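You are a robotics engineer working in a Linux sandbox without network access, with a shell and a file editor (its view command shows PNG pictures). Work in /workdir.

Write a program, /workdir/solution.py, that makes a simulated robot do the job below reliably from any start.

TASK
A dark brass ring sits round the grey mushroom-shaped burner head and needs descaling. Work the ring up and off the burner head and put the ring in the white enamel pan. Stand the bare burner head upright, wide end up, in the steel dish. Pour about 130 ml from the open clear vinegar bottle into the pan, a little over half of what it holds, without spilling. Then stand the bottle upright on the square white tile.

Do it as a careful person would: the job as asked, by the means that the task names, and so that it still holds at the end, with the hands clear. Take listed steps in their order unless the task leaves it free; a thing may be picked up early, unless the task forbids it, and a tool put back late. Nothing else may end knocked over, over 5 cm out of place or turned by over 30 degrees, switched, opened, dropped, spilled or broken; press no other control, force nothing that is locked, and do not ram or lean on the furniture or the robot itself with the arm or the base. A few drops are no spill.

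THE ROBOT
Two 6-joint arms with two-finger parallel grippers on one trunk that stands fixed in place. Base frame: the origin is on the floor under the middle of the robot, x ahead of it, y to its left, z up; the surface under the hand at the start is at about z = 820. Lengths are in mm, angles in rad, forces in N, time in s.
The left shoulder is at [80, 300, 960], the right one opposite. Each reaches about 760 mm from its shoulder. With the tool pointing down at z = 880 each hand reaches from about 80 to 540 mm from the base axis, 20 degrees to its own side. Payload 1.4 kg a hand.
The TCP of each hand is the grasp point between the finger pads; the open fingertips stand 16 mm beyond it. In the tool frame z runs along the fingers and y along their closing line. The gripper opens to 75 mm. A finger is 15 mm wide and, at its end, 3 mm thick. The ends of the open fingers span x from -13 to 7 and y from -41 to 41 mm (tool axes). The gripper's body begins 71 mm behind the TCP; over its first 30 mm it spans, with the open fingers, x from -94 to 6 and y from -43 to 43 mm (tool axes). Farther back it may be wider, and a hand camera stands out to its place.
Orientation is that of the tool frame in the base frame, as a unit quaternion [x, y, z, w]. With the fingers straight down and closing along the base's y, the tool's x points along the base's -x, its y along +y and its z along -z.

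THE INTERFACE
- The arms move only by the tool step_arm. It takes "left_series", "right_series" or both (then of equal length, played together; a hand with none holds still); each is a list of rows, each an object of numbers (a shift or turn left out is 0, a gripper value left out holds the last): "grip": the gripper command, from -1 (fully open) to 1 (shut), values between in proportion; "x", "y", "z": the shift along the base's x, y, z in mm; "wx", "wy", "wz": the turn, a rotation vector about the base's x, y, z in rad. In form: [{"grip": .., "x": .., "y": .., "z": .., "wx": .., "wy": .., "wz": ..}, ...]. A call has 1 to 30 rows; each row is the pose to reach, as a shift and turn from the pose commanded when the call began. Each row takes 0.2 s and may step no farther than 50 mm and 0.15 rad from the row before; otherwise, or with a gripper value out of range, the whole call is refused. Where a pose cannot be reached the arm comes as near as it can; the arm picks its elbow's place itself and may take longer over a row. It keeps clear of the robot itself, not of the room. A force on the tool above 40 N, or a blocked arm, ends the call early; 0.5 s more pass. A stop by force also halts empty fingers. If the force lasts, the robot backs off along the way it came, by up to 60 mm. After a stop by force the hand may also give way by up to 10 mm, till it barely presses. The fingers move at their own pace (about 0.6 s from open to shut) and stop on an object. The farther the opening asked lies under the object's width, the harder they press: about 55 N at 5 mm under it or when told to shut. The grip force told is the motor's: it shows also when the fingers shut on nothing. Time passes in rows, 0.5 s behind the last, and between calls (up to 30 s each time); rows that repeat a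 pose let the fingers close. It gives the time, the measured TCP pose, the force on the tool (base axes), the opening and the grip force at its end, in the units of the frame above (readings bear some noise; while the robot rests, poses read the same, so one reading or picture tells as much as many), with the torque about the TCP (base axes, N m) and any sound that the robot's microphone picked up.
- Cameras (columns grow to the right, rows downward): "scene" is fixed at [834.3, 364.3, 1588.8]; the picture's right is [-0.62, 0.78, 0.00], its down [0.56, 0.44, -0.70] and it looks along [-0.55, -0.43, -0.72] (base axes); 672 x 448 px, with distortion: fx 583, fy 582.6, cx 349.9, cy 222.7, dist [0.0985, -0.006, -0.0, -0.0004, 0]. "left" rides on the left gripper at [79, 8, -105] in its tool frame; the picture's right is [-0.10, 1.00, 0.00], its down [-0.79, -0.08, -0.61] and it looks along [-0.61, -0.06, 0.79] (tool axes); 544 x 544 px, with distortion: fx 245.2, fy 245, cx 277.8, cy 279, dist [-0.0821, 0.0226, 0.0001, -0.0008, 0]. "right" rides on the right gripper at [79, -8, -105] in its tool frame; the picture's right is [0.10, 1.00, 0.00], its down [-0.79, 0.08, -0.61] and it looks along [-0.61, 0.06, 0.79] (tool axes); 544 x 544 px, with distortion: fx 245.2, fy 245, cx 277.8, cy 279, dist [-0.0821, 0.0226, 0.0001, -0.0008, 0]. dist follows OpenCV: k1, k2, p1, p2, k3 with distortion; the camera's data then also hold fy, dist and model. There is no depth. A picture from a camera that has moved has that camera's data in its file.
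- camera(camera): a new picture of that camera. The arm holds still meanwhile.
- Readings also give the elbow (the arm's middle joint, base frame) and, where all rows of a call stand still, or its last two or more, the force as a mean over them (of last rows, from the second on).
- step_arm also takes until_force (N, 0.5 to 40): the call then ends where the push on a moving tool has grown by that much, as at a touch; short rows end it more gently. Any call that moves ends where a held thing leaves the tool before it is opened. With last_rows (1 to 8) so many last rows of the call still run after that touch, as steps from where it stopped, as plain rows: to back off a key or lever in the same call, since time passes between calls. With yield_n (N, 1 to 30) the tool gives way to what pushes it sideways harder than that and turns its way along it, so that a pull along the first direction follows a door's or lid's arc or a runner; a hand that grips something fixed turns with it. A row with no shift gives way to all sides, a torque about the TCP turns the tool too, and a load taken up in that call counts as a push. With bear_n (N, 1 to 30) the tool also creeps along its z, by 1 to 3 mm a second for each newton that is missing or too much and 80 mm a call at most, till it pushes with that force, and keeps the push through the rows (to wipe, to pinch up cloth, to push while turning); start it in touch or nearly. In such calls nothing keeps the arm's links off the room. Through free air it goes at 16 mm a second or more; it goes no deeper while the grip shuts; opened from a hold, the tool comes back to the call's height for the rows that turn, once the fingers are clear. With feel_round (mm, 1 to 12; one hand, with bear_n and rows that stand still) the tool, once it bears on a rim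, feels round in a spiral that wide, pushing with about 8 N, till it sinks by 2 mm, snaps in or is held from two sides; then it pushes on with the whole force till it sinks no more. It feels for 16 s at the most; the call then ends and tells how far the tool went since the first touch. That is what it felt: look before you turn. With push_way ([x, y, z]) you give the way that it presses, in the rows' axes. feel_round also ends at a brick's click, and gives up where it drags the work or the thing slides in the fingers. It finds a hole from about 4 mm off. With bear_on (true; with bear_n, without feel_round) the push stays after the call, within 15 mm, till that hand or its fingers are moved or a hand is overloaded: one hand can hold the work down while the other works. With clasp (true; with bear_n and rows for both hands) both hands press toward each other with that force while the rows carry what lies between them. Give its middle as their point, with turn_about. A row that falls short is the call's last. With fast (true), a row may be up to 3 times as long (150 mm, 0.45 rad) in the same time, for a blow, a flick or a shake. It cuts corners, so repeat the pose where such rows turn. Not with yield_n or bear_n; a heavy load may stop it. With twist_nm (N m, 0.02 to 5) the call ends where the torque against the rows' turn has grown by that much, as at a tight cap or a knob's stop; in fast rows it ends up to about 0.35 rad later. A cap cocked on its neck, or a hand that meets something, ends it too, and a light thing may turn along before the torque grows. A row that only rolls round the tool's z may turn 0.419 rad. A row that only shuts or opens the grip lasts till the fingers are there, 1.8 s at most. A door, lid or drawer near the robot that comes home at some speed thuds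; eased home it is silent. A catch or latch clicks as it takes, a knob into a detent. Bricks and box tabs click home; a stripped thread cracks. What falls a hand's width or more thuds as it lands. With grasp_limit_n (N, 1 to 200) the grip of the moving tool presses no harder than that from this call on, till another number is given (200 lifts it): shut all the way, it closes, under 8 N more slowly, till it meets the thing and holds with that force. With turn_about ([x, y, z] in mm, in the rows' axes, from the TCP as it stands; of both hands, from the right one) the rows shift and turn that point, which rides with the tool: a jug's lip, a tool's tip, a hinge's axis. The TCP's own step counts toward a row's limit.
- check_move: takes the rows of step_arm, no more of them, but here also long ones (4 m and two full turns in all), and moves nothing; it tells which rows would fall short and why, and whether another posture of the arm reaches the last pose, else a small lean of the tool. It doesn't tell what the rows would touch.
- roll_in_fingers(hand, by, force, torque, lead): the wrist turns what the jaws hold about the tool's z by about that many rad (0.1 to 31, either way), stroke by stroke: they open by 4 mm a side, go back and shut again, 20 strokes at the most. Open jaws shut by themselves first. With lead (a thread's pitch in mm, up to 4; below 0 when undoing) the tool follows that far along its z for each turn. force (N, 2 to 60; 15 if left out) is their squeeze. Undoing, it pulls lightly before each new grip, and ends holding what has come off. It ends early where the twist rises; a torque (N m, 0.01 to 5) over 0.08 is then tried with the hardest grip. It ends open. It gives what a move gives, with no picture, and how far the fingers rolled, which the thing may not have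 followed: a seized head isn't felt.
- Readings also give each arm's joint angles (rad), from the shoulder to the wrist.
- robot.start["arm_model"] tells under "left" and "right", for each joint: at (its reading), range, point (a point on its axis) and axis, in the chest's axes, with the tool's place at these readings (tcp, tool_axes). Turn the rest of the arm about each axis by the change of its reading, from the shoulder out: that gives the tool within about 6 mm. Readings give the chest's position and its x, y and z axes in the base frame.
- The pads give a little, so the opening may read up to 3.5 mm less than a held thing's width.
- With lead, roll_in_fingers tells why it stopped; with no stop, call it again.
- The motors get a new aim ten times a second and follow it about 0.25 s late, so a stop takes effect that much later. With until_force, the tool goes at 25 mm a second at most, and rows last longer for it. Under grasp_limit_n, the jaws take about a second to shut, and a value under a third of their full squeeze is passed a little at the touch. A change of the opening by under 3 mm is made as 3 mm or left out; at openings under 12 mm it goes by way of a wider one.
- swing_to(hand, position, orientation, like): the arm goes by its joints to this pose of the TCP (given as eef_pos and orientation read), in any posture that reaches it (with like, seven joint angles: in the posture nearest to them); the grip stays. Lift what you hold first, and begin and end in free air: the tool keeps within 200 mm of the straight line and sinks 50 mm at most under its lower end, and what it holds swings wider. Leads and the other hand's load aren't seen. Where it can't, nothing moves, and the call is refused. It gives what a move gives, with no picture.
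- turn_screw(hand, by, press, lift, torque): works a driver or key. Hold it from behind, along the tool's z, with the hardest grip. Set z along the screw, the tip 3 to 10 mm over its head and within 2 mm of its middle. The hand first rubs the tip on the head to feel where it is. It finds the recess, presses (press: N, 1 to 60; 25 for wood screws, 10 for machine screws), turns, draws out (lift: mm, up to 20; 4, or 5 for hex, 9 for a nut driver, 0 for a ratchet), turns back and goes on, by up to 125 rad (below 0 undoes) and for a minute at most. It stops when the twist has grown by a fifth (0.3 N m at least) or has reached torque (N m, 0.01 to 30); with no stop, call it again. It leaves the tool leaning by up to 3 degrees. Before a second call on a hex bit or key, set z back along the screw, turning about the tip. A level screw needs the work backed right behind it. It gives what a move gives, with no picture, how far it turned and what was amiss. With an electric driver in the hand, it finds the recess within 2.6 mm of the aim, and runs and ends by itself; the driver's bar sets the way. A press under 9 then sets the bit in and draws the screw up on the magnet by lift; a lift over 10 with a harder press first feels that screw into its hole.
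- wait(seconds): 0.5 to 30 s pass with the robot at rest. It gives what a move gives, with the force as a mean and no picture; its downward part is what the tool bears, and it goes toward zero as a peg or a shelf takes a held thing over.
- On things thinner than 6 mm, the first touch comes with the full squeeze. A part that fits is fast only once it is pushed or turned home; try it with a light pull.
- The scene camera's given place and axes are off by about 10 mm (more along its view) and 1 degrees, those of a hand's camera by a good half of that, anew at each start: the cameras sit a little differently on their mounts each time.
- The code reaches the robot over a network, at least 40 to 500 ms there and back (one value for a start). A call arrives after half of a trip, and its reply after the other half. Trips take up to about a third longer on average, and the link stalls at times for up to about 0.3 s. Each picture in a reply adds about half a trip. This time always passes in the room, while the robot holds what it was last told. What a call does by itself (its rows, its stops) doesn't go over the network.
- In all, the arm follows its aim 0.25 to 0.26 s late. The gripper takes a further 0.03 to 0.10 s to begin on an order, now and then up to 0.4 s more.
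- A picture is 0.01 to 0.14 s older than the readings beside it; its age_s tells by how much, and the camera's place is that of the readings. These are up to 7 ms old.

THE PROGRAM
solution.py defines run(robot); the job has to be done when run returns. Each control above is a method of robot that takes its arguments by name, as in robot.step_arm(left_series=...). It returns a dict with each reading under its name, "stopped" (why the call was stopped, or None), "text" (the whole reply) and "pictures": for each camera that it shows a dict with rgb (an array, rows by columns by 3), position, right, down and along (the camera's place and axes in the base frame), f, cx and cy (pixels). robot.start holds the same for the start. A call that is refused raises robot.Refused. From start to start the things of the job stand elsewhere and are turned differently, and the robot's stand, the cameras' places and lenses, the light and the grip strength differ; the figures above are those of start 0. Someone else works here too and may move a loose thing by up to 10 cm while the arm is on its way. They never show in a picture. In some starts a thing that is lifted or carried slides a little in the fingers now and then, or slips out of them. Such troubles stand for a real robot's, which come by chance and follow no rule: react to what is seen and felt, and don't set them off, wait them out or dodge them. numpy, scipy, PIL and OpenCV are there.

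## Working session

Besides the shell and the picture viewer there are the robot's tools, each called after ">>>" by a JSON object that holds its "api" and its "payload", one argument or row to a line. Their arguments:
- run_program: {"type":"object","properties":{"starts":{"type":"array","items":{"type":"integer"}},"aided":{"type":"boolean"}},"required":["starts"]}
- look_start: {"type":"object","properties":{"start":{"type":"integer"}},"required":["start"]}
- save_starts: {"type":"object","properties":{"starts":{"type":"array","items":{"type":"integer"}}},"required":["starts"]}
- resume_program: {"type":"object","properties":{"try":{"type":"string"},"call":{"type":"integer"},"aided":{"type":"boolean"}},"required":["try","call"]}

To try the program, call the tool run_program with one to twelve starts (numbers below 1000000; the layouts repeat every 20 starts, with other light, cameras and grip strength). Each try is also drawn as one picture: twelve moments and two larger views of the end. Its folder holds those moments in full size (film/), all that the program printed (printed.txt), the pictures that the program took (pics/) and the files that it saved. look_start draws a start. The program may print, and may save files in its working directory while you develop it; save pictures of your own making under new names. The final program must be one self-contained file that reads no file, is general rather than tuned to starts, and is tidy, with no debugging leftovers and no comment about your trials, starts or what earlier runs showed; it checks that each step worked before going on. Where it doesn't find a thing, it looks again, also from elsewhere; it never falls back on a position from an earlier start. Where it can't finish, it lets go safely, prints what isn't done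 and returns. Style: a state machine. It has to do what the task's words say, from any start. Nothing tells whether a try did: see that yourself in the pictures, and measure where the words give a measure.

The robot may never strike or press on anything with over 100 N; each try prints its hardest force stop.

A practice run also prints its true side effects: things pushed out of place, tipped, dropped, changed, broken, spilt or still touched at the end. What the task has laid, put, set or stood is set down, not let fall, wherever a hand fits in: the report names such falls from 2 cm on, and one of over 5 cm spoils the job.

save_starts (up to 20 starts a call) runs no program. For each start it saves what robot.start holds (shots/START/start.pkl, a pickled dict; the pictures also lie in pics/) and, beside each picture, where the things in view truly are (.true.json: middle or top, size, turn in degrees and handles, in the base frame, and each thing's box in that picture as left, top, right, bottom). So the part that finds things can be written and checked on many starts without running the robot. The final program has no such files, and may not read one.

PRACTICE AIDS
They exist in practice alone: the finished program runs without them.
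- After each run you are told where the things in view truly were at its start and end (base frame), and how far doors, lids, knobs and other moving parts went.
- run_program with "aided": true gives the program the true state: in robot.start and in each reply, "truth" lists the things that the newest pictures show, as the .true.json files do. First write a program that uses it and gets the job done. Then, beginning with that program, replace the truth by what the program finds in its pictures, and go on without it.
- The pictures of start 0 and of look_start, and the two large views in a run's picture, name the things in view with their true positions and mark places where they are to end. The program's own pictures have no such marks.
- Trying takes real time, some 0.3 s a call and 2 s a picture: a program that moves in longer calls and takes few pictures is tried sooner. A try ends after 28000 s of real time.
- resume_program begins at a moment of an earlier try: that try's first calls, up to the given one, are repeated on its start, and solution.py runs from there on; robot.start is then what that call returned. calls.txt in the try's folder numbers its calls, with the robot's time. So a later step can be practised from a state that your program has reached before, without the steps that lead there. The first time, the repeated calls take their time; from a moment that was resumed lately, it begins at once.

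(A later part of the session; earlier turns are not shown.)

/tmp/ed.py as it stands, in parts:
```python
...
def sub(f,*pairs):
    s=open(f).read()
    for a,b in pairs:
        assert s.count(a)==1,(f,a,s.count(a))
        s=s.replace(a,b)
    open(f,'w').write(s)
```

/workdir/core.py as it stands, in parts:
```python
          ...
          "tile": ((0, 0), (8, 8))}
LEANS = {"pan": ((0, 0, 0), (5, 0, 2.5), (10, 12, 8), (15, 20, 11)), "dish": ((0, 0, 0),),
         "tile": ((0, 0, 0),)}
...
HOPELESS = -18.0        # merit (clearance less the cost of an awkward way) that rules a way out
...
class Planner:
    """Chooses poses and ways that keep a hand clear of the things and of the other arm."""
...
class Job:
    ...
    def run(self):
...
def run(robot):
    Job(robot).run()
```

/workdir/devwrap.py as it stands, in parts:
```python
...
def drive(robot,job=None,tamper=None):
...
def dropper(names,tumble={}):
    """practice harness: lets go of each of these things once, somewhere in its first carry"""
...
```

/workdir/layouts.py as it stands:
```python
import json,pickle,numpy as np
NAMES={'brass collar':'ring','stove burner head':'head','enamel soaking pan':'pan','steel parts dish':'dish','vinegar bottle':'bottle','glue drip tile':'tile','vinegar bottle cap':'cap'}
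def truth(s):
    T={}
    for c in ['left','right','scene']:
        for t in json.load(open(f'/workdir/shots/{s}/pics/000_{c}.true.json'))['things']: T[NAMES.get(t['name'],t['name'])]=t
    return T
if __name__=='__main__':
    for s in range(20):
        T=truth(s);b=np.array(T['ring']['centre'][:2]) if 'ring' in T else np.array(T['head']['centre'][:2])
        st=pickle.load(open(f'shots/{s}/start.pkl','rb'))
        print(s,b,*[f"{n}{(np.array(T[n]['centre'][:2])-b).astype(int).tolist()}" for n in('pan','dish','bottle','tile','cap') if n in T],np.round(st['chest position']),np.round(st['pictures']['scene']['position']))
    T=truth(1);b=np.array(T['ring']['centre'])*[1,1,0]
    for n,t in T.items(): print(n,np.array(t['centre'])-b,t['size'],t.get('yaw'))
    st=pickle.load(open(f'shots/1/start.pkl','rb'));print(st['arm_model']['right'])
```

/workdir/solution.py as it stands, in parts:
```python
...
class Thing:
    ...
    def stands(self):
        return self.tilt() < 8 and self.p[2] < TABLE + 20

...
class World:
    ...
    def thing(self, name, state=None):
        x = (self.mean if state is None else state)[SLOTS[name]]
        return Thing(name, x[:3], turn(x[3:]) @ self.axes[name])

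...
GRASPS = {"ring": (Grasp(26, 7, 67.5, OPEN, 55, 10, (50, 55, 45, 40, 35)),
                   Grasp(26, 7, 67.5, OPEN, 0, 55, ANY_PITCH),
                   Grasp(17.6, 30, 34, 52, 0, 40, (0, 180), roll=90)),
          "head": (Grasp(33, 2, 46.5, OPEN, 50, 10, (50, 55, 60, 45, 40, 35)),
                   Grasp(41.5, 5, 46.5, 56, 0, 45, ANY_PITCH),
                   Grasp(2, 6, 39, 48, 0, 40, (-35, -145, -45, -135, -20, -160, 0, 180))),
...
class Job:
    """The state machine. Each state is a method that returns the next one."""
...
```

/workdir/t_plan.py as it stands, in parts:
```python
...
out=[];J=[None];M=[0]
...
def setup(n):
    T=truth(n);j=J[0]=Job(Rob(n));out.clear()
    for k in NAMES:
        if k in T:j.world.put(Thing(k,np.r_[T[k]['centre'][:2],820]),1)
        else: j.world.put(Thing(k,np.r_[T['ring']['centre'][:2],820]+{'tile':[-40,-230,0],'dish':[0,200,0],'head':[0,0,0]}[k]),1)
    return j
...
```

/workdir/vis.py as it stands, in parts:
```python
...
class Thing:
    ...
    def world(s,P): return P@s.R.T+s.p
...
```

```bash
cd /workdir; cat t_far.py; cat t_plan.py; cat dev_main.py; cat dev_drop.py; cat build.sh; cat /tmp/ed.py
```

```text
"""offline: ring placing reach by pan position"""
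from t_plan import *
j=setup(4);w=j.world;w.take_up('ring')
for x in(680,700,720,740,750,760,770,780,790):
    y=-20;w.put(Thing('pan',(x,y,820)),1);h=w.hands['right'];o=[];T=Transfer(w,'ring','pan',False)
    for gi,pitch in((0,35),(0,40),(1,20),(1,160)):
        g=GRASPS['ring'][gi];hold=Hold(h,g,planned_hold('ring',g,pitch));t0=time.time();m,way=T.place(hold,0)
        o.append('p%d m%.0f '%(pitch,m)+('t%.0f near%.0f z%.0f room%.0f'%(way[0].tilt(),flat_distance(way[0].middle(),(x,y,0)),way[0].middle()[2]-841.5,T.planner.least_room(h,[holding_pose(hold.held,*way)],75,ignored=('ring',))) if way else ''))
    print(x,y,'R%.0f'%flat_distance((x,y,0),h.base),o)
"""offline planner test with true positions"""
import pickle,time,sys,core
from core import *
from layouts import truth
class Rob:
    class Refused(Exception):pass
    def __init__(s,n): s.start=pickle.load(open(f'shots/{n}/start.pkl','rb'))
    def wait(s,seconds):return None
def fm(s,v):s.hands[v.camera].mount=s.given_mount[v.camera]
World.find_mount=fm
def follow(s,poses,weight=None,trimmed=False):
    for p in poses:
        q=s.joints(p)
        if q is None: raise Trouble('reach')
        s.q=q
Hand.follow=follow
Hand.shut=lambda s:setattr(s,'width',J[0].grasp.width)
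def op(s,w): s.held=None;s.width=w
Hand.open=op
World.look=World.check_hold=World.read=lambda *a:None
Job.pool_level=lambda s:None
def wrap(cls,n,f):
    o=getattr(cls,n)
    def g(*a,**k):
        r=o(*a,**k);f(a,r);return r
    setattr(cls,n,g)
out=[];J=[None];M=[0]
op_=Transfer.plainest
def pl(searches,*d):
    ms={}
    def w(k,f):
        def g():r=f();ms[k]='%.0f'%r[0];return r
        return g
    r=op_([w(*a) for a in enumerate(searches)],*d);M[0]=','.join(ms.values());return r
Transfer.plainest=staticmethod(pl)
def fg(a,r):
    if r is None:out.append('NOGRASP '+M[0]);return
    h,g,held=r[0];R=holding_pose(held,a[0].world.thing(a[0].name),r[1])[1]
    out.append('| %s %s g%d p%.0f (sw%.0f) m%s'%(a[0].name[0],h.side[0],GRASPS[a[0].name].index(g),np.degrees(np.arctan2(-held.R[2,2],-held.R[0,2])),np.degrees(bearing_of(R[:,2])-h.bearing(a[0].world.thing(a[0].name).p)),M[0]))
wrap(Transfer,'first_grasp',fg)
wrap(Transfer,'next_place',lambda a,r:out.append('-> %s m%s'%('NONE' if r is None else 'goal' if flat_distance(r[0].p,a[0].world.thing(a[0].target).p)<30 else '%.0f,%.0f t%.0f'%(*r[0].p[:2],r[0].tilt()),M[0])))
wrap(Planner,'watch',lambda a,r:out.append('W%s'%(r and len(r))))
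core.print=lambda s:out.append('<%s>'%s) if 'poured' not in s else None
def setup(n):
    T=truth(n);j=J[0]=Job(Rob(n));out.clear()
    for k in NAMES:
        if k in T:j.world.put(Thing(k,np.r_[T[k]['centre'][:2],820]),1)
        else: j.world.put(Thing(k,np.r_[T['ring']['centre'][:2],820]+{'tile':[-40,-230,0],'dish':[0,200,0],'head':[0,0,0]}[k]),1)
    return j
if __name__=='__main__':
  for n in range(20):
    j=setup(n);t0=time.time();j.run()
    print(n,*out,'%.1fs'%(time.time()-t0))
import sys; sys.path.insert(0,'/workdir')
import devwrap
def run(robot): devwrap.drive(robot)
import sys; sys.path.insert(0,'/workdir')
import devwrap,core
class J(core.Job):
    def approach(s):
        if s.name=='bottle':return None
        return core.Job.approach(s)
def run(robot): devwrap.drive(robot,J,devwrap.dropper(('ring','head'),{'head':.8,'ring':.5}))
#!/bin/sh
cd /workdir; cat p1_vision.py p2_hand.py p3_world.py p4_plan.py p5_job.py > core.py; python -c "import core"
import sys;sys.path.insert(0,'/tmp')
def sub(f,*pairs):
    s=open(f).read()
    for a,b in pairs:
        assert s.count(a)==1,(f,a,s.count(a))
        s=s.replace(a,b)
    open(f,'w').write(s)
```

```bash
cd /workdir; python - <<'E'
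import sys;sys.path.insert(0,'/tmp')
from ed import sub
sub('p4_plan.py',("(10, 12, 8), (15, 20, 11))","(10, 12, 16), (15, 20, 20))"))
E
./build.sh; time python t_far.py; time python t_plan.py; awk 'length>100' core.py; cat devwrap.py
```

```text
680 -20 R680 ['p35 m4 t0 near0 z0 room3', 'p40 m8 t0 near0 z0 room7', 'p20 m-18 ', 'p160 m-18 ']
700 -20 R699 ['p35 m4 t0 near0 z0 room3', 'p40 m3 t5 near0 z3 room4', 'p20 m-18 ', 'p160 m-18 ']
720 -20 R717 ['p35 m-2 t5 near0 z3 room1', 'p40 m-2 t10 near0 z18 room13', 'p20 m-18 ', 'p160 m-18 ']
740 -20 R736 ['p35 m-6 t5 near20 z3 room-1', 'p40 m-8 t15 near10 z28 room13', 'p20 m-18 ', 'p160 m-18 ']
750 -20 R745 ['p35 m-8 t5 near30 z3 room-1', 'p40 m-10 t15 near20 z28 room12', 'p20 m-18 ', 'p160 m-18 ']
760 -20 R754 ['p35 m-18 ', 'p40 m-15 t15 near30 z28 room9', 'p20 m-18 ', 'p160 m-18 ']
770 -20 R763 ['p35 m-18 ', 'p40 m-18 ', 'p20 m-18 ', 'p160 m-18 ']
780 -20 R773 ['p35 m-18 ', 'p40 m-18 ', 'p20 m-18 ', 'p160 m-18 ']
790 -20 R782 ['p35 m-18 ', 'p40 m-18 ', 'p20 m-18 ', 'p160 m-18 ']
0 | r l g0 p50 (sw20) m12 -> goal m14 | h l g0 p50 (sw20) m15 -> goal m18 | b r g0 p20 (sw0) m16 W1 -> goal m18 3.2s
1 | r l g0 p50 (sw20) m12 -> goal m14 | h l g0 p50 (sw20) m15 -> goal m18 | b r g0 p20 (sw0) m16 W1 -> goal m18 3.2s
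2 | r l g0 p50 (sw20) m12 -> goal m14 | h l g0 p50 (sw20) m15 -> goal m18 | b r g0 p20 (sw-0) m16 W1 -> goal m18 3.1s
3 | r r g0 p35 (sw0) m2 -> goal m4 | h r g0 p50 (sw-10) m16 -> goal m18 | b r g0 p20 (sw0) m16 W1 -> goal m18 3.1s
4 | r l g0 p35 (sw0) m3 -> goal m4 | h l g0 p50 (sw20) m16 -> goal m18 | b r g0 p20 (sw-0) m16 W1 -> goal m18 3.0s
5 | r l g0 p35 (sw0) m3 -> goal m4 | h l g0 p50 (sw20) m16 -> goal m18 | b r g0 p20 (sw0) m16 W1 -> goal m18 2.9s
6 | r l g0 p50 (sw10) m13 -> goal m14 | h l g0 p50 (sw20) m16 -> goal m18 | b r g0 p20 (sw-0) m16 W1 -> goal m17 3.3s
7 | r r g0 p50 (sw-10) m13 -> goal m14 | h r g0 p50 (sw-10) m16 -> goal m18 | b r g0 p20 (sw0) m16 W1 -> goal m16 3.5s
8 | r r g0 p40 (sw-0) m6 -> goal m7 | h l g0 p45 (sw20) m15 -> goal m18 | b r g0 p20 (sw0) m16 W1 -> goal m18 2.9s
9 | r r g0 p45 (sw10) m10 -> goal m11 | h r g0 p55 (sw-0) m12 -> goal m17 | b r g0 p20 (sw0) m16 W1 -> goal m18 3.0s
10 | r l g0 p50 (sw20) m12 -> goal m14 | h l g0 p50 (sw20) m15 -> goal m18 | b r g0 p20 (sw-0) m16 W1 -> goal m16 3.3s
11 | r r g0 p50 (sw-10) m12 -> goal m14 | h l g0 p50 (sw30) m15 -> goal m18 | b r g0 p20 (sw-0) m15 W1 -> goal m15 3.7s
12 | r r g0 p50 (sw-10) m12 -> goal m14 | h l g0 p50 (sw30) m15 -> goal m18 | b r g0 p20 (sw0) m15 W1 -> goal m15 3.7s
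13 | r r g0 p40 (sw0) m6 -> goal m7 | h r g0 p40 (sw0) m15 -> goal m18 | b r g0 p20 (sw0) m16 W1 -> goal m18 3.0s
14 | r r g0 p50 (sw0) m14 -> goal m14 | h r g0 p50 (sw-10) m16 -> goal m18 | b r g0 p20 (sw0) m16 W1 -> goal m18 3.6s
15 | r r g0 p55 (sw0) m14 -> goal m14 | h r g0 p45 (sw0) m16 -> goal m18 | b r g0 p20 (sw0) m16 W1 -> goal m18 2.9s
16 | r l g0 p50 (sw20) m12 -> goal m14 | h l g0 p50 (sw20) m15 -> goal m18 | b r g0 p20 (sw0) m16 W1 -> goal m17 3.0s
17 | r r g0 p50 (sw0) m14 -> goal m14 | h r g0 p45 (sw-10) m15 -> goal m18 | b r g0 p20 (sw0) m16 W1 -> goal m18 3.0s
18 | r r g0 p45 (sw0) m10 -> goal m11 | h r g0 p50 (sw0) m17 -> goal m18 | b r g0 p20 (sw-0) m16 W1 -> goal m18 2.5s
19 | r r g0 p50 (sw-10) m13 -> goal m14 | h r g0 p50 (sw-10) m16 -> goal m17 | b r g0 p20 (sw0) m15 W1 -> goal m15 3.2s
"""dev wrapper: records all calls, logs estimates against truth (aided), prints a short log"""
import sys,pickle,time,traceback,numpy as np,cv2
import core
TN={'brass collar':'ring','stove burner head':'head','enamel soaking pan':'pan','steel parts dish':'dish','vinegar bottle':'bottle','glue drip tile':'tile'}
np.set_printoptions(precision=1,suppress=True,linewidth=200)
class Rec:
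    def __init__(s,robot):
        s._r=robot;s.start=robot.start;s.Refused=robot.Refused;s.calls=[];s.truth={};s.clock=0;s.note(robot.start);s.lines=[];s.extra=[];s.views=[];s.state='';s.tamper=None;s.job=None
    def note(s,rep):
        for t in rep.get('truth') or []:
            if t['name'] in TN:s.truth[TN[t['name']]]=t
        s.clock=rep.get('clock',s.clock)
    def log(s,*a): s.lines.append('[%d %.0fs] '%(len(s.calls),s.clock)+' '.join(map(str,a)))
    def __getattr__(s,n):
        f=getattr(s._r,n)
        def g(**k):
            rep=(s.tamper(n,k,f) if s.tamper else None) or f(**k);s.note(rep)
            s.calls.append((n,k,{**rep,'pictures':{c:{a:b for a,b in p.items() if a!='rgb'} for c,p in (rep.get('pictures') or {}).items()}}))
            if rep.get('stopped'):s.log('STOPPED',rep['stopped'])
            snd=[l for l in rep.get('text','').split('\n') if 'sound' in l]
            if snd:s.log('SOUND',snd)
            return rep
        return g
def wrap(cls,n,f):
    o=getattr(cls,n);o=getattr(o,'orig',o)
    def g(*a,**k):
        r=o(*a,**k);f(a,r);return r
    g.orig=o;g.__name__=n;setattr(cls,n,g)
def foot(t): return np.array([*t['centre'][:2],t['foot_top_z'][0]])
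def instrument(R):
    def looked(a,r):
        w=a[0];views=[w.views[c] for c in a[1]];o=[]
        for t in w.things():
            e=''
            if t.name in R.truth:e='%+.0f%+.0f'%tuple((t.middle()-R.truth[t.name]['centre'])[:2])+('(t%.0f/%s z%+.0f)'%(t.tilt(),R.truth[t.name].get('tilt'),t.middle()[2]-R.truth[t.name]['centre'][2]) if t.tilt()>1 or (R.truth[t.name].get('tilt') or 0)>3 else '')
            elif t.tilt()>1:e='(t%.0f)'%t.tilt()
            th=w.things(None,False)
            o.append('%s%s %s %s'%(t.name,'?'*(t.name in w.doubted),e,'/'.join('%.0f:%.0f'%(100*s,10*h) if h>.1 else '-' for s,h in (v.support(t,th) for v in views))))
        R.log('look',''.join(c[0] for c in a[1]),' | '.join(o))
    wrap(core.World,'look',looked)
    def held(a,r):
        w,h=a;t=h.held.moved(*h.pose());tr=R.truth.get(t.name)
        c=t.to_base(core.HEIGHT[t.name]/2*core.UP)
        R.log('hold',t.name,'w',h.width,'p',h.held.p,'axis',np.degrees(np.arctan2(-h.held.R[2,2],-h.held.R[0,2])).round(1),np.degrees(h.held.R[1,2]).round(1),'tilt %.1f'%t.tilt(),'sup %.2f'%w.views[h.side].support(t)[0],*(('err',c-tr['centre'],'true tilt',tr.get('tilt')) if tr else ()))
    wrap(core.World,'check_hold',held)
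    def fg(a,r):
        if r is None:return R.log('NOGRASP')
        h,g,held=r[0];t=a[0].world.thing(a[0].name);Q=core.holding_pose(held,t,r[1])[1]
        R.log('grasp',t.name,t.middle(),'t%.0f'%t.tilt(),h.side,'g%d p%.0f sw%.0f'%(core.GRASPS[t.name].index(g),np.degrees(np.arctan2(-held.R[2,2],-held.R[0,2])),np.degrees(core.bearing_of(Q[:,2])-h.bearing(t.p))))
    wrap(core.Transfer,'first_grasp',fg)
    wrap(core.Transfer,'next_place',lambda a,r:R.log('place',r and (r[0].middle(),round(r[0].tilt()))))
    def glided(a,r):
        h,g=a[0],a[1][-1];p,Q=h.pose();R.log('  glide',h.side[0],len(a[1]),g[0],'err',p-g[0],np.degrees(core.turn_vector(Q@g[1].T)))
    wrap(core.Hand,'glide',glided)
    def settled(a,r):
        h,g=a[0],a[1];p,Q=h.pose();R.log('  settle',h.side[0],'err',p-g[0],np.degrees(core.turn_vector(Q@g[1].T)))
    wrap(core.Hand,'settle',settled)
    def tipped(a,r):
        j=a[0];p,Q=j.hand.pose();g=j.pour_pose(j.held_thing().tilt());R.log('  tip %.1f -> %.1f'%(a[1],j.held_thing().tilt()),'err',p-g[0],np.degrees(core.turn_vector(Q@g[1].T)),'lead %.0f'%core.gap(j.hand.arm.pose(j.hand.aim),j.hand.arm.pose(j.hand.q))[0],'room %.0f'%j.planner.room(j.hand,[(p,Q)],j.hand.width,j.hand.held)[0])
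    wrap(core.Job,'tip_to',tipped)
    wrap(core.Hand,'shut',lambda a,r:R.log('  shut',a[0].width))
    wrap(core.Dose,'note',lambda a,r:R.log('dose tilt %.1f'%a[1],'true',R.truth.get('bottle',{}).get('tilt'),'rise',None if a[2] is None or a[0].dry_level is None else round(a[2]-a[0].dry_level,1),'onsets',np.array(a[0].onsets),'vol %.0f'%a[0].volume()))
    def pictured(a,v):
        w=a[0];R.extra.append(dict(tag=R.state,cam=a[1],call=len(R.calls)-1,view=v,clock=R.clock,truth=dict(R.truth)));R.views.append((R.extra[-1],w))
    wrap(core.World,'picture',pictured)
    for n in STATES:
        o=getattr(core.Job,n);o=getattr(o,'orig',o)
        def g(j,o=o,n=n):
            R.state=n;R.log('==',n,j.name)
            try:return o(j)
            except core.Trouble as t:R.log('TROUBLE',t);raise
            finally:flush(R);open('log.txt','w').write('\n'.join(R.lines)+'\n')
        g.orig=o;g.__name__=n;setattr(core.Job,n,g)
    for n in('look','glance','check_hold'):
        o=getattr(core.World,n)
        def g(*a,o=o,**k):
            if o.__name__!='check_hold':flush(R)
            r=o(*a,**k);snap(R);return r
        g.orig=o.orig if hasattr(o,'orig') else o;g.__name__=n;setattr(core.World,n,g)
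def snap(R):
    for e,w in R.views:
        v=e['view'];e.update(p=v.p,R=v.R,free=cv2.imencode('.png',v.free)[1],things=[(t.name,t.p,t.R) for t in w.things()],doubted=set(w.doubted),held=[(lambda t:(t.name,t.p,t.R))(h.held.moved(*h.pose())) for h in w.hands.values() if h.held])
def flush(R):
    for e,w in R.views:del e['view']
    R.views=[]
STATES='begin survey choose approach take lift bring_bottle tip_bottle pour right_bottle carry set_down release recover give_up report'.split()
def drive(robot,job=None,tamper=None):
    R=Rec(robot);R.tamper=tamper and tamper(R);instrument(R);t0=time.process_time();J=job or core.Job
    try:
        j=J(R);j.R=R;R.job=j;j.run()
    except Exception: R.log('EXC',traceback.format_exc());print(traceback.format_exc()[-600:])
    flush(R);R.log('cpu %.0f'%(time.process_time()-t0))
    open('log.txt','w').write('\n'.join(R.lines)+'\n')
    pickle.dump(({k:v for k,v in R.start.items() if k!='pictures'},R.calls,R.extra),open('rec.pkl','wb'))

def dropper(names,tumble={}):
    """practice harness: lets go of each of these things once, somewhere in its first carry"""
    def make(R):
        rng=np.random.default_rng(int(R.start['pictures']['scene']['rgb'].sum()));left=set(names);rng2=np.random.default_rng(int(R.start['pictures']['left']['rgb'].sum()))
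        def tamper(n,k,f):
            j=R.job
            if n!='step_arm' or R.state!='carry' or j.name not in left or j.hand.side+'_series' not in k:return
            key=j.hand.side+'_series';rows=k[key];left.discard(j.name);at=int(len(rows)*rng.uniform(.15,.8))
            roll=rng2.choice([-1,1])*rng2.uniform(1.2,1.7) if rng2.random()<tumble.get(j.name,0) else 0
            R.log('DROP',j.name,at,len(rows),'roll %.1f'%roll)
            if roll:
                rep=f(**{key:rows[:at+1]});z=core.Rotation.from_quat(rep[j.hand.side+'_orientation']).as_matrix()[:,2]
                rr=lambda a,**o:dict(zip(('wx','wy','wz'),map(float,a*z)),**o)
                f(**{key:[rr(roll*i/12) for i in range(1,13)]+[rr(roll,grip=-1.)]*4+[rr(roll*i/12) for i in range(11,-1,-1)]})
            else:f(**{key:[{**r,**({'grip':-1.} if i>=at else {})} for i,r in enumerate(rows[:at+3])]})
            rep=dict(f(**{key:[{'grip':1.}]*2}));rep['stopped']='(harness) the held thing left the tool';return rep
        return tamper
    return make
real	0m4.441s
user	0m4.597s
sys	0m0.040s

real	1m3.803s
user	1m3.606s
sys	0m0.127s
```

```bash
cd /workdir; cp dev_main.py solution.py; cp core.py old/core_022.py
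```

```text
(no output)
```

>>> {"api": "run_program", "payload": {
  "starts": [20403,98117],
  "aided": true
}}

```text
start 20403: the program ran to its end; ended at 244 s after 141 calls; force stops 0; side effects: none; picture: runs/022_start20403/film.png
truly, at the start (base frame, mm): brass collar middle [550.0, 0.0, 837.0], turned -90.0 degrees; enamel soaking pan middle [680.0, 10.0, 848.0], turned -90.0 degrees; stove burner head middle [550.0, 0.0, 845.0], turned -90.0 degrees; steel parts dish middle [494.0, 136.0, 841.0], turned 10.0 degrees; vinegar bottle middle [580.0, -161.0, 907.0], turned -160.0 degrees; glue drip tile middle [468.0, -185.0, 823.0], turned 103.0 degrees; vice screw bar middle [393.0, 480.0, 866.0], turned to 0.0 degrees (shut 0.0, open 200.0); vice jaw middle [468.0, 480.0, 890.0], slid to 0.0 (shut 0.0, open 80.0); vinegar bottle cap middle [610.0, -250.0, 827.0], turned -90.0 degrees; filler cap middle [763.0, -353.0, 968.0], turned -90.0 degrees; half-inch spanner middle [792.0, 170.0, 823.0], turned 1.0 degrees; three-eighths spanner middle [792.0, 120.0, 823.0], turned -6.0 degrees
truly, at the end (base frame, mm): brass collar middle [682.0, 9.0, 841.0], turned -95.0 degrees; enamel soaking pan middle [680.0, 10.0, 848.0], turned -90.0 degrees; stove burner head middle [494.0, 139.0, 859.0], turned -67.0 degrees; steel parts dish middle [494.0, 136.0, 841.0], turned 10.0 degrees; vinegar bottle middle [470.0, -186.0, 913.0], turned -160.0 degrees; glue drip tile middle [468.0, -185.0, 823.0], turned 103.0 degrees; vice screw bar middle [393.0, 480.0, 866.0], turned to 0.0 degrees (shut 0.0, open 200.0); vice jaw middle [468.0, 480.0, 890.0], slid to 0.0 (shut 0.0, open 80.0); vinegar bottle cap middle [610.0, -250.0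, 827.0], turned -90.0 degrees; filler cap middle [763.0, -353.0, 968.0], turned -90.0 degrees
truly, parts that move: vice screw bar turns from 0 (shut) to 200 (open) degrees: 0 at the start, 0 to 0 on the way, 0 at the end; vice jaw slides from 0 (shut) to 80 (open) mm: 0 at the start, 0 to 0 on the way, 0 at the end; left mantle holder turns from 0 (shut) to 8 (open) degrees: 0 at the start, 0 to 0 on the way, 0 at the end
About 129 ml have been poured.

start 98117: the program ran to its end; ended at 217 s after 143 calls; force stops 0; side effects: none; picture: runs/022_start98117/film.png
truly, at the start (base frame, mm): brass collar middle [500.0, -50.0, 837.0], turned -90.0 degrees; enamel soaking pan middle [630.0, -40.0, 848.0], turned -90.0 degrees; stove burner head middle [500.0, -50.0, 845.0], turned -90.0 degrees; steel parts dish middle [531.0, 151.0, 841.0], turned -72.0 degrees; vinegar bottle middle [599.0, -168.0, 907.0], turned 2.0 degrees; glue drip tile middle [443.0, -183.0, 823.0], turned -115.0 degrees; vice jaw middle [418.0, 430.0, 890.0], slid to 0.0 (shut 0.0, open 80.0); vinegar bottle cap middle [560.0, -300.0, 827.0], turned -90.0 degrees; vice screw bar middle [343.0, 430.0, 866.0], turned to 0.0 degrees (shut 0.0, open 200.0); three-eighths spanner middle [742.0, 70.0, 823.0], turned -6.0 degrees; filler cap middle [713.0, -403.0, 968.0], turned -90.0 degrees; steel stove plate middle [900.0, 280.0, 824.0], turned -96.0 degrees; pressure lantern middle [790.0, -400.0, 1052.0], turned -90.0 degrees; plywood work stand middle [800.0, -419.0, 852.0], turned -84.0 degrees; hard foam pad middle [830.0, -178.0, 840.0], turned -90.0 degrees
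truly, at the end (base frame, mm): brass collar middle [631.0, -43.0, 841.0], turned -95.0 degrees; enamel soaking pan middle [630.0, -40.0, 848.0], turned -90.0 degrees; stove burner head middle [531.0, 153.0, 859.0], turned -100.0 degrees; steel parts dish middle [531.0, 151.0, 841.0], turned -72.0 degrees; vinegar bottle middle [443.0, -183.0, 913.0], turned 5.0 degrees; glue drip tile middle [443.0, -183.0, 823.0], turned -115.0 degrees; vice jaw middle [418.0, 430.0, 890.0], slid to 0.0 (shut 0.0, open 80.0); vice screw bar middle [343.0, 430.0, 866.0], turned to 0.0 degrees (shut 0.0, open 200.0); vinegar bottle cap middle [560.0, -300.0, 827.0], turned -90.0 degrees; filler cap middle [713.0, -403.0, 968.0], turned -90.0 degrees
truly, parts that move: vice jaw slides from 0 (shut) to 80 (open) mm: 0 at the start, 0 to 0 on the way, 0 at the end; vice screw bar turns from 0 (shut) to 200 (open) degrees: 0 at the start, 0 to 0 on the way, 0 at the end; generator jam nut turns from 0 (shut) to 1440 (open) degrees: 0 at the start, 0 to 0 on the way, 0 at the end; left mantle holder turns from 0 (shut) to 8 (open) degrees: 0 at the start, 0 to 0 on the way, 0 at the end
About 127 ml have been poured.
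```

```bash
cd /workdir; cat > t_left.py <<'E'
from t_plan import *
op=Planner.pour
Planner.pour=lambda s,h,held:(HOPELESS,None) if h.side=='right' else op(s,h,held)
for n in range(20):
    j=setup(n);t0=time.time();j.run()
    print(n,*out[4:],'%.1fs'%(time.time()-t0))
E
timeout 500 python t_left.py
```

```text
0 | b l g0 p20 (sw0) m10 W1 -> goal m15 3.9s
1 | b l g0 p20 (sw0) m11 W1 -> goal m18 3.4s
2 | b l g0 p20 (sw-0) m10 W1 -> goal m15 3.6s
3 | b l g0 p20 (sw0) m11 W1 -> goal m18 3.9s
4 | b r g0 p20 (sw-0) m-18,-18,11 -> 498,138 t0 m-18,11 | b l g0 p20 (sw0) m11 W1 -> goal m17 4.7s
5 | b l g0 p20 (sw0) m11 W1 -> goal m18 3.5s
6 | b l g0 p20 (sw0) m11 W1 -> goal m16 3.6s
7 | b l g0 p10 (sw-0) m-3,-3,-3 W1 -> goal m6 <carry: the left hand has no free way> -> goal m6 <carry: the left hand has no free way> -> goal m6 <carry: the left hand has no free way> -> goal m6 <carry: the left hand has no free way> <Not done, or not seen to be: the bottle at the tile.> 11.9s
8 | b r g0 p20 (sw0) m-18,-18,10 -> 506,26 t0 m-18,10 | b l g0 p20 (sw0) m10 W1 -> goal m17 7.0s
9 | b r g0 p20 (sw0) m-18,-18,7 -> 486,-111 t0 m-18,7 | b l g0 p15 (sw10) m7 W1 -> goal m16 10.9s
10 | b l g0 p15 (sw0) m4 W1 -> goal m10 3.5s
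11 | b l g0 p20 (sw10) m11 W1 -> goal m18 3.6s
12 | b l g0 p15 (sw-0) m7 W1 -> goal m13 <carry: the left hand has no free way> -> goal m13 5.9s
13 | b l g0 p15 (sw0) m9 W1 -> goal m16 2.8s
14 | b r g0 p20 (sw0) m-18,-18,10 -> 441,-18 t0 m-18,11 | b l g0 p20 (sw-0) m10 W1 -> goal m15 6.7s
15 | b r g0 p20 (sw0) m-18,-18,-3 -> 440,-53 t0 m-18,-3 | b l g0 p10 (sw-0) m-3,-3,-3 W1 -> goal m3 12.8s
16 | b l g0 p20 (sw0) m11 W1 -> goal m16 4.0s
17 | b l g0 p20 (sw-0) m11 W1 -> goal m16 4.1s
18 | b r g0 p20 (sw-0) m-18,-18,-2 -> 463,-93 t0 m-18,-3 | b l g0 p15 (sw-0) m-2,-2,-2 W1 -> goal m3 15.2s
19 | b l g0 p15 (sw-0) m1 W1 -> goal m6 <carry: the left hand has no free way> -> goal m6 6.9s
```

```bash
cd /workdir; cat > dev_left.py <<'E'
import sys; sys.path.insert(0,'/workdir')
import devwrap,core
op=getattr(core.Planner.pour,'orig',core.Planner.pour)
def pour(s,h,held):return (core.HOPELESS,None) if h.side=='right' else op(s,h,held)
pour.orig=op
core.Planner.pour=pour
def run(robot): devwrap.drive(robot)
E
cp dev_left.py solution.py
```

```text
(no output)
```

>>> {"api": "run_program", "payload": {
  "starts": [0,4,11,14],
  "aided": true
}}

```text
start 0: the program ran to its end; ended at 196 s after 146 calls; force stops 0; side effects: none; picture: runs/023_start0/film.png
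truly, at the start (base frame, mm): brass collar middle [500.0, 0.0, 837.0], turned -90.0 degrees; enamel soaking pan middle [630.0, 10.0, 848.0], turned -90.0 degrees; stove burner head middle [500.0, 0.0, 845.0], turned -90.0 degrees; steel parts dish middle [464.0, 202.0, 841.0], turned -96.0 degrees; vinegar bottle middle [452.0, -110.0, 907.0], turned -109.0 degrees; glue drip tile middle [443.0, -213.0, 823.0], turned -93.0 degrees; vice jaw middle [418.0, 480.0, 890.0], slid to 0.0 (shut 0.0, open 80.0); vinegar bottle cap middle [560.0, -250.0, 827.0], turned -90.0 degrees; vice screw bar middle [343.0, 480.0, 866.0], turned to 0.0 degrees (shut 0.0, open 200.0); filler cap middle [713.0, -353.0, 968.0], turned -90.0 degrees; pressure lantern middle [790.0, -350.0, 1052.0], turned -90.0 degrees; plywood work stand middle [800.0, -369.0, 852.0], turned -84.0 degrees; lantern bail middle [820.0, -392.0, 1003.0], turned to -0.0 degrees (shut 0.0, open 160.0)
truly, at the end (base frame, mm): brass collar middle [632.0, 11.0, 841.0], turned -102.0 degrees; enamel soaking pan middle [630.0, 10.0, 848.0], turned -90.0 degrees; stove burner head middle [462.0, 203.0, 859.0], turned -89.0 degrees; steel parts dish middle [464.0, 202.0, 841.0], turned -96.0 degrees; vinegar bottle middle [442.0, -214.0, 913.0], turned -141.0 degrees; glue drip tile middle [443.0, -213.0, 823.0], turned -93.0 degrees; vinegar bottle cap middle [560.0, -250.0, 827.0], turned -90.0 degrees; vice jaw middle [418.0, 480.0, 890.0], slid to 0.0 (shut 0.0, open 80.0); vice screw bar middle [343.0, 480.0, 866.0], turned to 0.0 degrees (shut 0.0, open 200.0); filler cap middle [713.0, -353.0, 968.0], turned -90.0 degrees; looped generator tube middle [780.0, -354.0, 1069.0], turned -90.0 degrees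; lantern mantle middle [801.0, -326.0, 1089.0], turned -90.0 degrees; generator jam nut middle [792.0, -356.0, 1023.0], turned to 0.0 degrees (shut 0.0, open 1440.0); left mantle holder middle [801.0, -328.0, 1112.0], turned to 0.0 degrees (shut 0.0, open 8.0); half-inch spanner middle [742.0, 170.0, 823.0], turned 1.0 degrees
truly, parts that move: vice jaw slides from 0 (shut) to 80 (open) mm: 0 at the start, 0 to 0 on the way, 0 at the end; vice screw bar turns from 0 (shut) to 200 (open) degrees: 0 at the start, 0 to 0 on the way, 0 at the end; lantern bail turns from 0 (shut) to 160 (open) degrees: -0 at the start, -0 to -0 on the way, -0 at the end; generator jam nut turns from 0 (shut) to 1440 (open) degrees: 0 at the start, 0 to 0 on the way, 0 at the end; left mantle holder turns from 0 (shut) to 8 (open) degrees: 0 at the start, 0 to 0 on the way, 0 at the end; fuel valve wheel turns from 0 (shut) to 180 (open) degrees: 0 at the start, 0 to 0 on the way, 0 at the end
About 128 ml have been poured.

start 4: the program ran to its end; ended at 286 s after 187 calls; force stops 0; side effects: none; picture: runs/023_start4/film.png
truly, at the start (base frame, mm): brass collar middle [550.0, 0.0, 837.0], turned -90.0 degrees; enamel soaking pan middle [680.0, 10.0, 848.0], turned -90.0 degrees; stove burner head middle [550.0, 0.0, 845.0], turned -90.0 degrees; steel parts dish middle [616.0, 201.0, 841.0], turned 3.0 degrees; vinegar bottle middle [641.0, -172.0, 907.0], turned -151.0 degrees; glue drip tile middle [498.0, -222.0, 823.0], turned -43.0 degrees; vice screw bar middle [393.0, 480.0, 866.0], turned to 0.0 degrees (shut 0.0, open 200.0); vice jaw middle [468.0, 480.0, 890.0], slid to 0.0 (shut 0.0, open 80.0); vinegar bottle cap middle [610.0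, -250.0, 827.0], turned -90.0 degrees; filler cap middle [763.0, -353.0, 968.0], turned -90.0 degrees; half-inch spanner middle [792.0, 170.0, 823.0], turned 1.0 degrees; three-eighths spanner middle [792.0, 120.0, 823.0], turned -6.0 degrees
truly, at the end (base frame, mm): brass collar middle [680.0, 10.0, 841.0], turned -83.0 degrees; enamel soaking pan middle [678.0, 9.0, 848.0], turned -89.0 degrees; stove burner head middle [618.0, 204.0, 859.0], turned -90.0 degrees; steel parts dish middle [616.0, 201.0, 841.0], turned 3.0 degrees; vinegar bottle middle [496.0, -223.0, 913.0], turned -148.0 degrees; glue drip tile middle [498.0, -222.0, 823.0], turned -43.0 degrees; vice screw bar middle [393.0, 480.0, 866.0], turned to 0.0 degrees (shut 0.0, open 200.0); vice jaw middle [468.0, 480.0, 890.0], slid to 0.0 (shut 0.0, open 80.0); vinegar bottle cap middle [610.0, -250.0, 827.0], turned -90.0 degrees; filler cap middle [763.0, -353.0, 968.0], turned -90.0 degrees
truly, parts that move: vice screw bar turns from 0 (shut) to 200 (open) degrees: 0 at the start, 0 to 0 on the way, 0 at the end; vice jaw slides from 0 (shut) to 80 (open) mm: 0 at the start, 0 to 0 on the way, 0 at the end; left mantle holder turns from 0 (shut) to 8 (open) degrees: 0 at the start, 0 to 0 on the way, 0 at the end; fuel valve wheel turns from 0 (shut) to 180 (open) degrees: 0 at the start, 0 to 0 on the way, 0 at the end; generator jam nut turns from 0 (shut) to 1440 (open) degrees: 0 at the start, 0 to 0 on the way, 0 at the end; lantern bail turns from 0 (shut) to 160 (open) degrees: -0 at the start, -0 to -0 on the way, -0 at the end
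About 126 ml have been poured.

start 11: the program ran to its end; ended at 199 s after 141 calls; force stops 0; side effects: none; picture: runs/023_start11/film.png
truly, at the start (base frame, mm): brass collar middle [450.0, 0.0, 837.0], turned -90.0 degrees; enamel soaking pan middle [580.0, 10.0, 848.0], turned -90.0 degrees; stove burner head middle [450.0, 0.0, 845.0], turned -90.0 degrees; steel parts dish middle [451.0, 207.0, 841.0], turned 169.0 degrees; vinegar bottle middle [573.0, -129.0, 907.0], turned 132.0 degrees; glue drip tile middle [375.0, -160.0, 823.0], turned -64.0 degrees; vinegar bottle cap middle [510.0, -250.0, 827.0], turned -90.0 degrees; vice jaw middle [368.0, 480.0, 890.0], slid to 0.0 (shut 0.0, open 80.0); vice screw bar middle [293.0, 480.0, 866.0], turned to 0.0 degrees (shut 0.0, open 200.0); filler cap middle [663.0, -353.0, 968.0], turned -90.0 degrees; half-inch spanner middle [692.0, 170.0, 823.0], turned 1.0 degrees; three-eighths spanner middle [692.0, 120.0, 823.0], turned -6.0 degrees; pressure lantern middle [740.0, -350.0, 1052.0], turned -90.0 degrees; plywood work stand middle [750.0, -369.0, 852.0], turned -84.0 degrees; looped generator tube middle [730.0, -354.0, 1069.0], turned -90.0 degrees; fuel valve wheel middle [754.0, -426.0, 989.0], turned to 0.0 degrees (shut 0.0, open 180.0)
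truly, at the end (base frame, mm): brass collar middle [580.0, 9.0, 841.0], turned -87.0 degrees; enamel soaking pan middle [580.0, 10.0, 848.0], turned -90.0 degrees; stove burner head middle [452.0, 207.0, 859.0], turned -97.0 degrees; steel parts dish middle [451.0, 207.0, 841.0], turned 169.0 degrees; vinegar bottle middle [371.0, -166.0, 913.0], turned 89.0 degrees; glue drip tile middle [375.0, -160.0, 823.0], turned -64.0 degrees; vinegar bottle cap middle [510.0, -250.0, 827.0], turned -90.0 degrees; vice jaw middle [368.0, 480.0, 890.0], slid to 0.0 (shut 0.0, open 80.0); vice screw bar middle [293.0, 480.0, 866.0], turned to 0.0 degrees (shut 0.0, open 200.0); filler cap middle [663.0, -353.0, 968.0], turned -90.0 degrees; looped generator tube middle [730.0, -354.0, 1069.0], turned -90.0 degrees; lantern mantle middle [751.0, -326.0, 1089.0], turned -90.0 degrees; generator jam nut middle [742.0, -356.0, 1023.0], turned to 0.0 degrees (shut 0.0, open 1440.0); left mantle holder middle [751.0, -328.0, 1112.0], turned to 0.0 degrees (shut 0.0, open 8.0); half-inch spanner middle [692.0, 170.0, 823.0], turned 1.0 degrees; three-eighths spanner middle [692.0, 120.0, 823.0], turned -6.0 degrees
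truly, parts that move: vice jaw slides from 0 (shut) to 80 (open) mm: 0 at the start, 0 to 0 on the way, 0 at the end; vice screw bar turns from 0 (shut) to 200 (open) degrees: 0 at the start, 0 to 0 on the way, 0 at the end; fuel valve wheel turns from 0 (shut) to 180 (open) degrees: 0 at the start, 0 to 0 on the way, 0 at the end; lantern bail turns from 0 (shut) to 160 (open) degrees: -0 at the start, -0 to -0 on the way, -0 at the end; left mantle holder turns from 0 (shut) to 8 (open) degrees: 0 at the start, 0 to 0 on the way, 0 at the end; generator jam nut turns from 0 (shut) to 1440 (open) degrees: 0 at the start, 0 to 0 on the way, 0 at the end; right mantle holder turns from 0 (shut) to 8 (open) degrees: -0 at the start, -0 to -0 on the way, -0 at the end
About 126 ml have been poured.

start 14: the program ran to its end; ended at 274 s after 181 calls; force stops 0; side effects: none; picture: runs/023_start14/film.png
truly, at the start (base frame, mm): brass collar middle [500.0, -50.0, 837.0], turned -90.0 degrees; enamel soaking pan middle [630.0, -40.0, 848.0], turned -90.0 degrees; stove burner head middle [500.0, -50.0, 845.0], turned -90.0 degrees; steel parts dish middle [452.0, 137.0, 841.0], turned -175.0 degrees; vinegar bottle middle [601.0, -232.0, 907.0], turned -88.0 degrees; glue drip tile middle [441.0, -198.0, 823.0], turned -146.0 degrees; vice jaw middle [418.0, 430.0, 890.0], slid to 0.0 (shut 0.0, open 80.0); vinegar bottle cap middle [560.0, -300.0, 827.0], turned -90.0 degrees; vice screw bar middle [343.0, 430.0, 866.0], turned to 0.0 degrees (shut 0.0, open 200.0); half-inch spanner middle [742.0, 120.0, 823.0], turned 1.0 degrees; three-eighths spanner middle [742.0, 70.0, 823.0], turned -6.0 degrees; filler cap middle [713.0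, -403.0, 968.0], turned -90.0 degrees; steel stove plate middle [900.0, 280.0, 824.0], turned -96.0 degrees; pressure lantern middle [790.0, -400.0, 1052.0], turned -90.0 degrees; plywood work stand middle [800.0, -419.0, 852.0], turned -84.0 degrees; hard foam pad middle [830.0, -178.0, 840.0], turned -90.0 degrees
truly, at the end (base frame, mm): brass collar middle [632.0, -40.0, 841.0], turned -86.0 degrees; enamel soaking pan middle [630.0, -40.0, 848.0], turned -90.0 degrees; stove burner head middle [453.0, 140.0, 859.0], turned -61.0 degrees; steel parts dish middle [452.0, 137.0, 841.0], turned -175.0 degrees; vinegar bottle middle [440.0, -194.0, 913.0], turned -102.0 degrees; glue drip tile middle [441.0, -198.0, 823.0], turned -146.0 degrees; vice jaw middle [418.0, 430.0, 890.0], slid to 0.0 (shut 0.0, open 80.0); vice screw bar middle [343.0, 430.0, 866.0], turned to 0.0 degrees (shut 0.0, open 200.0); vinegar bottle cap middle [560.0, -300.0, 827.0], turned -90.0 degrees; filler cap middle [713.0, -403.0, 968.0], turned -90.0 degrees; half-inch spanner middle [742.0, 120.0, 823.0], turned 1.0 degrees
truly, parts that move: vice jaw slides from 0 (shut) to 80 (open) mm: 0 at the start, 0 to 0 on the way, 0 at the end; vice screw bar turns from 0 (shut) to 200 (open) degrees: 0 at the start, 0 to 0 on the way, 0 at the end; generator jam nut turns from 0 (shut) to 1440 (open) degrees: 0 at the start, 0 to 0 on the way, 0 at the end; left mantle holder turns from 0 (shut) to 8 (open) degrees: 0 at the start, 0 to 0 on the way, 0 at the end
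About 135 ml have been poured.
```

```bash
cd /workdir; cat > dev_pinch.py <<'E'
import sys; sys.path.insert(0,'/workdir')
import devwrap,core
class J(core.Job):
    def approach(s):
        if s.name=='bottle':return None
        return core.Job.approach(s)
    def transfer(s):
        T=core.Job.transfer(s)
        if s.name=='head' and not s.hand.held and not getattr(s,'pinched',0) and not s.world.thing('head').stands():
            G=core.GRASPS['head']
            T.holds=[(c-(12 if h.grasp is G[3] else 0),h) for c,h in T.holds]
        if s.hand.held and s.grasp is core.GRASPS['head'][3]: s.pinched=1
        return T
def run(robot): devwrap.drive(robot,J,devwrap.dropper(('head',),{'head':1.}))
E
cp dev_pinch.py solution.py; cat story.py; cat t_wall.py
```

```text
import sys,re
for run in sys.argv[1:]:
    print('##',run)
    last=None
    for l in open(f'{run}/log.txt').read().split('\n'):
        t=l.split('] ',1)[-1];c=l.split()[0][1:] if l else ''
        if t.startswith(('grasp','place','NOGRASP','TROUBLE','DROP','EXC','SOUND','cpu','  shut')):print('  ',c,t[:110])
        elif t.startswith('look') and ('?' in t or '(t' in t):
            x=' | '.join(p.strip() for p in t[9:].split('|') if '?' in p or '(t' in p)
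            k=re.sub(r'[^a-z?]','',x)
            if k!=last:print('  ',c,'  look',x[:130])
            last=k
        elif t.startswith('look'):last=None
"""offline: head lying against the dish's or pan's wall"""
from t_plan import *
core.STEPS=STEPS[:2]
rng=np.random.default_rng(int(sys.argv[1]));bad=0
for k in range(int(sys.argv[2])):
    n=rng.integers(20);j=setup(n);w=j.world;w.ring_lifted=True;j.dose.done=True
    b=w.thing('head').p;w.put(Thing('ring',w.thing('pan').p+4*UP),1);j.placed.add('ring')
    while 1:
        o=w.thing(rng.choice(['dish','dish','pan']));a=bearing_of(b-o.p)+rng.uniform(-1,1);yaw=rng.uniform(0,7);r=130
        def dist(t):
            P=t.to_base(np.vstack([r*heading(np.arange(24)*np.pi/12)+z*UP for r,z in np.vstack(PROFILES['head'])]))
            return min(o.distance(P).min() for o in w.things() if o.name!='head')
        t=laid('head',o.p+r*heading(a),84,yaw)
        if dist(t)<1:continue
        while dist(t)>.5:r-=.5;t=laid('head',o.p+r*heading(a),84,yaw)
        break
    w.put(t,1);j.begin=j.choose;t0=time.time();j.run();fail=any('head at' in o for o in out);bad+=fail
    print(n,o.name,t.middle()[:2].round(),'rel%.0f'%np.degrees((yaw-a+np.pi)%(2*np.pi)-np.pi),*[o for o in out if 'Not' not in o][:6],'%.0fs'%(time.time()-t0),flush=True)
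print('failed',bad)
```

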